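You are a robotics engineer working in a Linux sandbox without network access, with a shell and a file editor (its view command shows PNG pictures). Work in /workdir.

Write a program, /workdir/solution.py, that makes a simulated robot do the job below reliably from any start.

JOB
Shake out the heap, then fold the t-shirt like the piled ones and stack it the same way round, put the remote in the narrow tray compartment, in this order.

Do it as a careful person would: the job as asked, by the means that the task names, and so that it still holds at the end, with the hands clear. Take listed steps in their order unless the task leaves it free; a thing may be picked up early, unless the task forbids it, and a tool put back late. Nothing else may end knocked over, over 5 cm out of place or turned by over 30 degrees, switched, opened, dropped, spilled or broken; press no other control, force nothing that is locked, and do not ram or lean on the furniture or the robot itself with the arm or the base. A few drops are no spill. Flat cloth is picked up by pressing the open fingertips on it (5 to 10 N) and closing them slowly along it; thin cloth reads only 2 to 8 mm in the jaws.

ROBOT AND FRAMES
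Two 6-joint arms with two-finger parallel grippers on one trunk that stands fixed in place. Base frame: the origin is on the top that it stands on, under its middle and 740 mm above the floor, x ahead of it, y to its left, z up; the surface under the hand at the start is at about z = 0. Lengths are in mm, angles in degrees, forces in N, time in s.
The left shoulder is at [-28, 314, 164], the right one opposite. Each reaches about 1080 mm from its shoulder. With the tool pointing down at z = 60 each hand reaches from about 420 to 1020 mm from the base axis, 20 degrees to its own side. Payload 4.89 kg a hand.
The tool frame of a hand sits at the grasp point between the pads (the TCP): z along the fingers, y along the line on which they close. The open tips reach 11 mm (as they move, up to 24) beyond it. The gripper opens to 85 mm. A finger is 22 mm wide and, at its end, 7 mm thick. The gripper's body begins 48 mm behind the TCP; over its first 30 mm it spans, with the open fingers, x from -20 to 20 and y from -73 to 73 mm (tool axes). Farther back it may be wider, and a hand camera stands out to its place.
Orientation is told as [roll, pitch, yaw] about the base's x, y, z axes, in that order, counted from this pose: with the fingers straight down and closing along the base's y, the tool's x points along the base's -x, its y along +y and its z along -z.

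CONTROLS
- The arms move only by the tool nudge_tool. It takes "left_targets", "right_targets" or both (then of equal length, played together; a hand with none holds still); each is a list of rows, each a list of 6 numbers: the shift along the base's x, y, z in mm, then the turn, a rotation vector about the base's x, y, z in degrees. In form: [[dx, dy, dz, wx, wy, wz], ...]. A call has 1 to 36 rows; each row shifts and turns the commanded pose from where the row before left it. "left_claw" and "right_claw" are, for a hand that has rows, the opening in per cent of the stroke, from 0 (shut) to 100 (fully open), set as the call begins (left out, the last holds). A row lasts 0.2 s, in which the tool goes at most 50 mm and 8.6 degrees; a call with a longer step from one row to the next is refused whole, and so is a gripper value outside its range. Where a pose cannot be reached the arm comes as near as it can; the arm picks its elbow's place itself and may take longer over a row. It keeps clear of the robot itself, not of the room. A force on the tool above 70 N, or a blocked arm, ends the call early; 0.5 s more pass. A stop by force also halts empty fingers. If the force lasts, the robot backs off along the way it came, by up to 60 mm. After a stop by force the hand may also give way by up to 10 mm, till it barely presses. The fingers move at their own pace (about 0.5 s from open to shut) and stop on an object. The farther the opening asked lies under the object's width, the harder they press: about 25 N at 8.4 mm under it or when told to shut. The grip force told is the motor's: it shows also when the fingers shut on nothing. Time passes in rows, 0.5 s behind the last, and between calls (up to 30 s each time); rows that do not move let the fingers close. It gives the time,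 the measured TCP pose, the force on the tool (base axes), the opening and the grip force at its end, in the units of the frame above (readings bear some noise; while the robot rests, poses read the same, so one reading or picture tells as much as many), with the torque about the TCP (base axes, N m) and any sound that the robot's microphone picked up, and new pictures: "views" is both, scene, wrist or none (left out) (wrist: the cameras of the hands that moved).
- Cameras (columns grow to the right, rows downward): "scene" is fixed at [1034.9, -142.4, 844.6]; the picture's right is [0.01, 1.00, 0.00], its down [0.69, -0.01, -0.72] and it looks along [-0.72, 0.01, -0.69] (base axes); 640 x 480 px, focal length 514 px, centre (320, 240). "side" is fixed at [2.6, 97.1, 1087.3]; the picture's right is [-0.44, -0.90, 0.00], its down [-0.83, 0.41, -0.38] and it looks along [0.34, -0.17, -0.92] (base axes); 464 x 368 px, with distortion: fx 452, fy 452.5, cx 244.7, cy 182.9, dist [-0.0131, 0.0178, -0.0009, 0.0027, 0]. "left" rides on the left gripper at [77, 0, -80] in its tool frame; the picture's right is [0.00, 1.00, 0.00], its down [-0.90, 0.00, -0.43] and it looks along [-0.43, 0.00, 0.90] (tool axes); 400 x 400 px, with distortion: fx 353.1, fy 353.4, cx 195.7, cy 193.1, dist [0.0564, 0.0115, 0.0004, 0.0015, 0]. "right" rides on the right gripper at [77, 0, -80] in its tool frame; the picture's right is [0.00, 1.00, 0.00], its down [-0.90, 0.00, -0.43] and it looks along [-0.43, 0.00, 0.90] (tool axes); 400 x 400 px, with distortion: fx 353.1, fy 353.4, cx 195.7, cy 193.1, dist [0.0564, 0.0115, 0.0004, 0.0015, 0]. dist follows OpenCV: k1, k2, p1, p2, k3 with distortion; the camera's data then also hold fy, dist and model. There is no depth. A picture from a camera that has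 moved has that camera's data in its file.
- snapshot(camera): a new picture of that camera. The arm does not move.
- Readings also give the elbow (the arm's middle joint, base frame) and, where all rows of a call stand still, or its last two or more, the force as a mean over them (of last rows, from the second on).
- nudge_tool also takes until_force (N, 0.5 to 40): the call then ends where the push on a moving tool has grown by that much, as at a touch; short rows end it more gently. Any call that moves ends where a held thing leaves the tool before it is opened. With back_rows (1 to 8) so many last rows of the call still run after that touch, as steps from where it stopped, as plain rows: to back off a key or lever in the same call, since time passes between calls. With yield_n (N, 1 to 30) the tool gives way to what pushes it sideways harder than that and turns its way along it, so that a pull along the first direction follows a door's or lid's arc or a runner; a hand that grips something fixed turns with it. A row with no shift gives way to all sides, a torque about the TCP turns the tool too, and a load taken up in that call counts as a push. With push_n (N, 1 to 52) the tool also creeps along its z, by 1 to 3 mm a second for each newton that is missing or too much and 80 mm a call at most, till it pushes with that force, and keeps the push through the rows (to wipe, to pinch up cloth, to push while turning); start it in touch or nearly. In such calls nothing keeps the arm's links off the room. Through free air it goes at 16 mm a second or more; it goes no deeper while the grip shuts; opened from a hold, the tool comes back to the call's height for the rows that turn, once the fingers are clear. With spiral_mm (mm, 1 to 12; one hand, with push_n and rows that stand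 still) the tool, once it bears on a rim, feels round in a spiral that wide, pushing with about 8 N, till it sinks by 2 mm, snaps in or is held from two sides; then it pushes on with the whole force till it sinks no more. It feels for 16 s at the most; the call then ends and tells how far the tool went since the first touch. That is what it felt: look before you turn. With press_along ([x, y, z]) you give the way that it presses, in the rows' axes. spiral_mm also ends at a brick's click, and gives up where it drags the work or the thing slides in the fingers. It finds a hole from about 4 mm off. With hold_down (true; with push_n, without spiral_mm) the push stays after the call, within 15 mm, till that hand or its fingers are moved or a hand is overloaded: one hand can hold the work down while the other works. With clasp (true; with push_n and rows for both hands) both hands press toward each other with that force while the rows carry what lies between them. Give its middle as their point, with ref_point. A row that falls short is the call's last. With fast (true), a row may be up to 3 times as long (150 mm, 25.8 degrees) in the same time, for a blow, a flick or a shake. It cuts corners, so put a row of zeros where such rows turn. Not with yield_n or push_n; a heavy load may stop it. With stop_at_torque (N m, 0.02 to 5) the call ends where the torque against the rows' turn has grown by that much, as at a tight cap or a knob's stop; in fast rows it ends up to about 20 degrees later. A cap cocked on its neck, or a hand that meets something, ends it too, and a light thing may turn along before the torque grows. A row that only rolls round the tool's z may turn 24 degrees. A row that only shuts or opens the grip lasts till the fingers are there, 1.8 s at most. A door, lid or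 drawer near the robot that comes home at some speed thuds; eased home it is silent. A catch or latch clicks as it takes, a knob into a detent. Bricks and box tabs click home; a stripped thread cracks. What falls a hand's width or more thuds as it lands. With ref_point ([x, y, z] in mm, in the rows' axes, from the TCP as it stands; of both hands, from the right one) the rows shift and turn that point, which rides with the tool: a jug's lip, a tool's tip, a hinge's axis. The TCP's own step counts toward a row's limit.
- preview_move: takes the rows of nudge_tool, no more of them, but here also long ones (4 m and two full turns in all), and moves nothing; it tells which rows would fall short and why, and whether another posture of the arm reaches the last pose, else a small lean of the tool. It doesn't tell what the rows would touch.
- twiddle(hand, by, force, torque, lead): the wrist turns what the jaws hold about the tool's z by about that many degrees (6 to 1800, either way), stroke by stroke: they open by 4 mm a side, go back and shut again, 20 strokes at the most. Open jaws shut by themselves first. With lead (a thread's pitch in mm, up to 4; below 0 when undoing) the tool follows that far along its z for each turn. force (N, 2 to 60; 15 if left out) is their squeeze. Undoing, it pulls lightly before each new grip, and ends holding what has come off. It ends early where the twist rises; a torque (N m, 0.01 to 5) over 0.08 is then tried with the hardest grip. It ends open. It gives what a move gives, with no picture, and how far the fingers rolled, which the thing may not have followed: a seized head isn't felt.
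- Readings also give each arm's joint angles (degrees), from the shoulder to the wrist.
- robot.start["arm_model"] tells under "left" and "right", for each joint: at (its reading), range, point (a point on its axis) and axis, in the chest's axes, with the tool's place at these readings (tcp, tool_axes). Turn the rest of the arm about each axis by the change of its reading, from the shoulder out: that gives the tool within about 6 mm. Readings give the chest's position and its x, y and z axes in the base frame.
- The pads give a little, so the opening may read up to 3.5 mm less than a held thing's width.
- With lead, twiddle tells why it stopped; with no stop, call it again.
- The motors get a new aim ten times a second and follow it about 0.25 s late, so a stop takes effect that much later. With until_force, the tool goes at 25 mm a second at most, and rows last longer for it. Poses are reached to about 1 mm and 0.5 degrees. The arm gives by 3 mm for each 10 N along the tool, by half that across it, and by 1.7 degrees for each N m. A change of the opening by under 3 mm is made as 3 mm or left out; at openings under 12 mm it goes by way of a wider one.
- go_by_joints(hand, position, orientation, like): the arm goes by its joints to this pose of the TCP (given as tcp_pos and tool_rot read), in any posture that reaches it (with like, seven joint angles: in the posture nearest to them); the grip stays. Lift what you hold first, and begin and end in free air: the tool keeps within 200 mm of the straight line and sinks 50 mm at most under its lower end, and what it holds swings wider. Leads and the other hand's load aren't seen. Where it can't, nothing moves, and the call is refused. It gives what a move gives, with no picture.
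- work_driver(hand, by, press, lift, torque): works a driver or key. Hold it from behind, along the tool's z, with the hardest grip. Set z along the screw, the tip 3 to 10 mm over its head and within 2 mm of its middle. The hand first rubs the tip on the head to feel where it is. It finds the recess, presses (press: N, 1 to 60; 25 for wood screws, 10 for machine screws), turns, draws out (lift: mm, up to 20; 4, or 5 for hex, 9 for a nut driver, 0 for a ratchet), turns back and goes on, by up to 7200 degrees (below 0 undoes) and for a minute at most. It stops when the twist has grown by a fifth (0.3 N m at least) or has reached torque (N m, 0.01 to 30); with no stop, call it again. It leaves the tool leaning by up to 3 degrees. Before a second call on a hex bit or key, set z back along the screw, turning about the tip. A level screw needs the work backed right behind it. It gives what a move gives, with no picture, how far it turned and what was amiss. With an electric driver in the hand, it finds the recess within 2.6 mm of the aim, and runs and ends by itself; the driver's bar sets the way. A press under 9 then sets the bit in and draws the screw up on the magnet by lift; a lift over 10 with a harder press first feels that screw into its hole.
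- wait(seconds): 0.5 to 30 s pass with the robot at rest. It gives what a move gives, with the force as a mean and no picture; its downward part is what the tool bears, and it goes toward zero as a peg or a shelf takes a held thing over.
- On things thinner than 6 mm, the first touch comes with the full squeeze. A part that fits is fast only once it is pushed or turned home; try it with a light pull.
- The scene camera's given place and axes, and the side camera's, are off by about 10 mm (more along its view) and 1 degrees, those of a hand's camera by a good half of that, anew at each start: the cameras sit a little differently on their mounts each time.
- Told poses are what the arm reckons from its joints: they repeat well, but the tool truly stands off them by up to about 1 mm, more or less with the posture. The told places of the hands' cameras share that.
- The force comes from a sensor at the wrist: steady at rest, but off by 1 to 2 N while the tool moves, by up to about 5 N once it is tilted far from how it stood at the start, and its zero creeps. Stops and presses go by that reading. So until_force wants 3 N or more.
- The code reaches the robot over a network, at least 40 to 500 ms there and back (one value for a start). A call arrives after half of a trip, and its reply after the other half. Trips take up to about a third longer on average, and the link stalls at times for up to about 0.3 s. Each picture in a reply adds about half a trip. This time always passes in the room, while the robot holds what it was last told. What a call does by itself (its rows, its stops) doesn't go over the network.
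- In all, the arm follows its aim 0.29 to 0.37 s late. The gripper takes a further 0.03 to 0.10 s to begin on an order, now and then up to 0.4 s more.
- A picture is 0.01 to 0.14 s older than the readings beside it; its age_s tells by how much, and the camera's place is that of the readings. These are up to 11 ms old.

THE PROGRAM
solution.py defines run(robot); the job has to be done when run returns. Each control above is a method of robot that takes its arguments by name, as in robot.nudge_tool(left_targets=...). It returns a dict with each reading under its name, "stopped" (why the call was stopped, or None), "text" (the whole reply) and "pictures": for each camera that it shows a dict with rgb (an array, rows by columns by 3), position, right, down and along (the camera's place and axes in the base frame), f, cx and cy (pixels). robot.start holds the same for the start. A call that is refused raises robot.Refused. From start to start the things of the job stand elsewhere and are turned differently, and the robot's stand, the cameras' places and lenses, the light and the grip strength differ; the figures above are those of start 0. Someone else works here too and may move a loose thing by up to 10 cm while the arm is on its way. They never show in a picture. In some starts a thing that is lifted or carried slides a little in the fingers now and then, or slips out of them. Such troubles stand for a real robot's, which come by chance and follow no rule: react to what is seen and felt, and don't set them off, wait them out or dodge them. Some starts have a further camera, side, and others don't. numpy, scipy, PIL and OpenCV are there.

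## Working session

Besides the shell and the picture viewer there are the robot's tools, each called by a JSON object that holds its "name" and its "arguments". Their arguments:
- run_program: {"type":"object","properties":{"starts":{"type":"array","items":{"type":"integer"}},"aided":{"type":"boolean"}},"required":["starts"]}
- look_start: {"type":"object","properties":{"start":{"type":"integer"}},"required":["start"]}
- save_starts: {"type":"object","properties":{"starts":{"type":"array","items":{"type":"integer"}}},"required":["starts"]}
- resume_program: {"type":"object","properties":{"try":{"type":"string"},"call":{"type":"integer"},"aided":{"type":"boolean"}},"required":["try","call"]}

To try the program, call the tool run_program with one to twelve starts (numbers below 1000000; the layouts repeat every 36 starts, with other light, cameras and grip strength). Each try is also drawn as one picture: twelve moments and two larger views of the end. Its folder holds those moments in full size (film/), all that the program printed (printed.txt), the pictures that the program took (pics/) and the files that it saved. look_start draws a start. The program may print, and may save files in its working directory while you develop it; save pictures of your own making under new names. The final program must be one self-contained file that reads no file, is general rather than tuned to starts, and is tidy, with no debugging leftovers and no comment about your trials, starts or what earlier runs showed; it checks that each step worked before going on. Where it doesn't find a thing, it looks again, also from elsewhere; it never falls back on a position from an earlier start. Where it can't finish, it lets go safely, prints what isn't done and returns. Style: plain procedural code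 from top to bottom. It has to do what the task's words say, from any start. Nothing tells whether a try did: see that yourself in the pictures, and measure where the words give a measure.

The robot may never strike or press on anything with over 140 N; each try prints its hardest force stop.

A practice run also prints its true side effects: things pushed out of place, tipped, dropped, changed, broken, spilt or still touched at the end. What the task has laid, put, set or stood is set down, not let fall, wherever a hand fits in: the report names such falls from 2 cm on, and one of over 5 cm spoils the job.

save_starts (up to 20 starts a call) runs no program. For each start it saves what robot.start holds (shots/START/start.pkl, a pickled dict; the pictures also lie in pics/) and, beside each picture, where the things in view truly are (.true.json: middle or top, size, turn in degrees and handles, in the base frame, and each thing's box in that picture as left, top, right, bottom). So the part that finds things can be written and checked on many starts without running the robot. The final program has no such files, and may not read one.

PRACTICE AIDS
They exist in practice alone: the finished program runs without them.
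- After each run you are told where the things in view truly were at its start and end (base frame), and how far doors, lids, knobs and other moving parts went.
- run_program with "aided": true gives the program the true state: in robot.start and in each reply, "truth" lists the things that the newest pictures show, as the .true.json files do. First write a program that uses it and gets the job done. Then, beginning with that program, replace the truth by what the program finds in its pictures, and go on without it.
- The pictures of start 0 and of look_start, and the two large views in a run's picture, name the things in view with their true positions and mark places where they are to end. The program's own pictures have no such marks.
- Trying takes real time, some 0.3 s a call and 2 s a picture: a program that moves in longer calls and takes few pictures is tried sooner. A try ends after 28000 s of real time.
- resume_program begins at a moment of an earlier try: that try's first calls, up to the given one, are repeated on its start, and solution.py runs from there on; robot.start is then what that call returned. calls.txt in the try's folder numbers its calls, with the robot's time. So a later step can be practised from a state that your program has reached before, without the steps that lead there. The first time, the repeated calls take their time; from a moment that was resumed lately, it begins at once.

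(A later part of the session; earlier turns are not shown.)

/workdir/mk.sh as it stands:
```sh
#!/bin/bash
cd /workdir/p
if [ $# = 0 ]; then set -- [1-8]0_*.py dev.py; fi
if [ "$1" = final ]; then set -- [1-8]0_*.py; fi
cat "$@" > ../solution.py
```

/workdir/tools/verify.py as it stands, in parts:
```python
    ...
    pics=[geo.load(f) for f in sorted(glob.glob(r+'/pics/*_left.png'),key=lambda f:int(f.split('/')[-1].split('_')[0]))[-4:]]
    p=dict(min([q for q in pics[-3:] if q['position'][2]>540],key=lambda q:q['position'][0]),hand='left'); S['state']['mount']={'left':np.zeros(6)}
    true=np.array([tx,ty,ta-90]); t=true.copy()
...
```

```bash
cd /workdir && ./mk.sh final && cmp solution.py solution_final.py && echo restored && diff <(head -n $(wc -l < solution.py) runs/030_start113/solution.py) solution.py && echo "same code as the repeat, less the logging"; grep -nE "open\(|imwrite|pickle|truth|_wall|OutOfTime|np\.save|np\.load" solution.py; timeout 300 python tools/mock2.py 0 2>&1 | tail -1
echo "113 314 215 89 348 212 88 193 201 483 208 482 205 89" > /tmp/t113.txt
sed "s/,hand='left'); S\['state'\]/,hand='left'); p['rgb']=np.minimum(p['rgb']*[1.488,1.132,1],255); S['state']/" tools/verify.py > /tmp/verify_cast.py && python /tmp/verify_cast.py /tmp/v.png 030 /tmp/t113.txt && python /tmp/verify_cast.py /tmp/v2.png 028 <(grep '^113' /tmp/t028.txt) && python -c "
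import cv2,numpy as np
cv2.imwrite('/tmp/v.png',np.hstack([cv2.imread('/tmp/v2.png')[:,:320],cv2.imread('/tmp/v.png')[:,:320]]))"
```

```text
restored
same code as the repeat, less the logging
Done.
 113 size(median edges) 230 x 186  extent 240 x 196 | edges vs pile [-10  12  -2   0] | out of own edge [9 1 4 5] | true neck [-121  -16] | remote off [-1 -3] turn 1.0
 113 size(median edges) 238 x 179  extent 244 x 190 | edges vs pile [ -6  16 -10   0] | out of own edge [5 1 8 3] | true neck [-115    2] | remote off [ 2 28] turn -1.0
```

View /tmp/v.png

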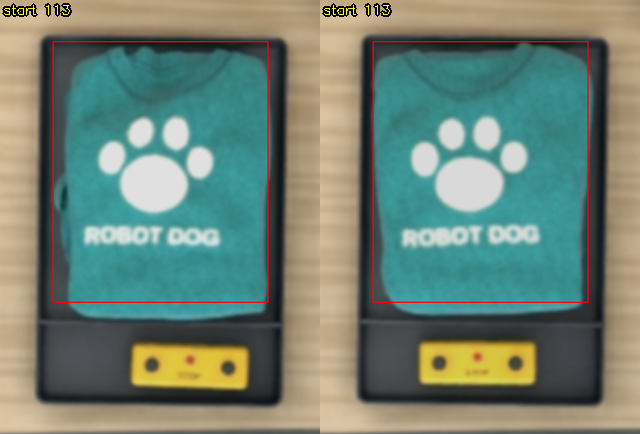

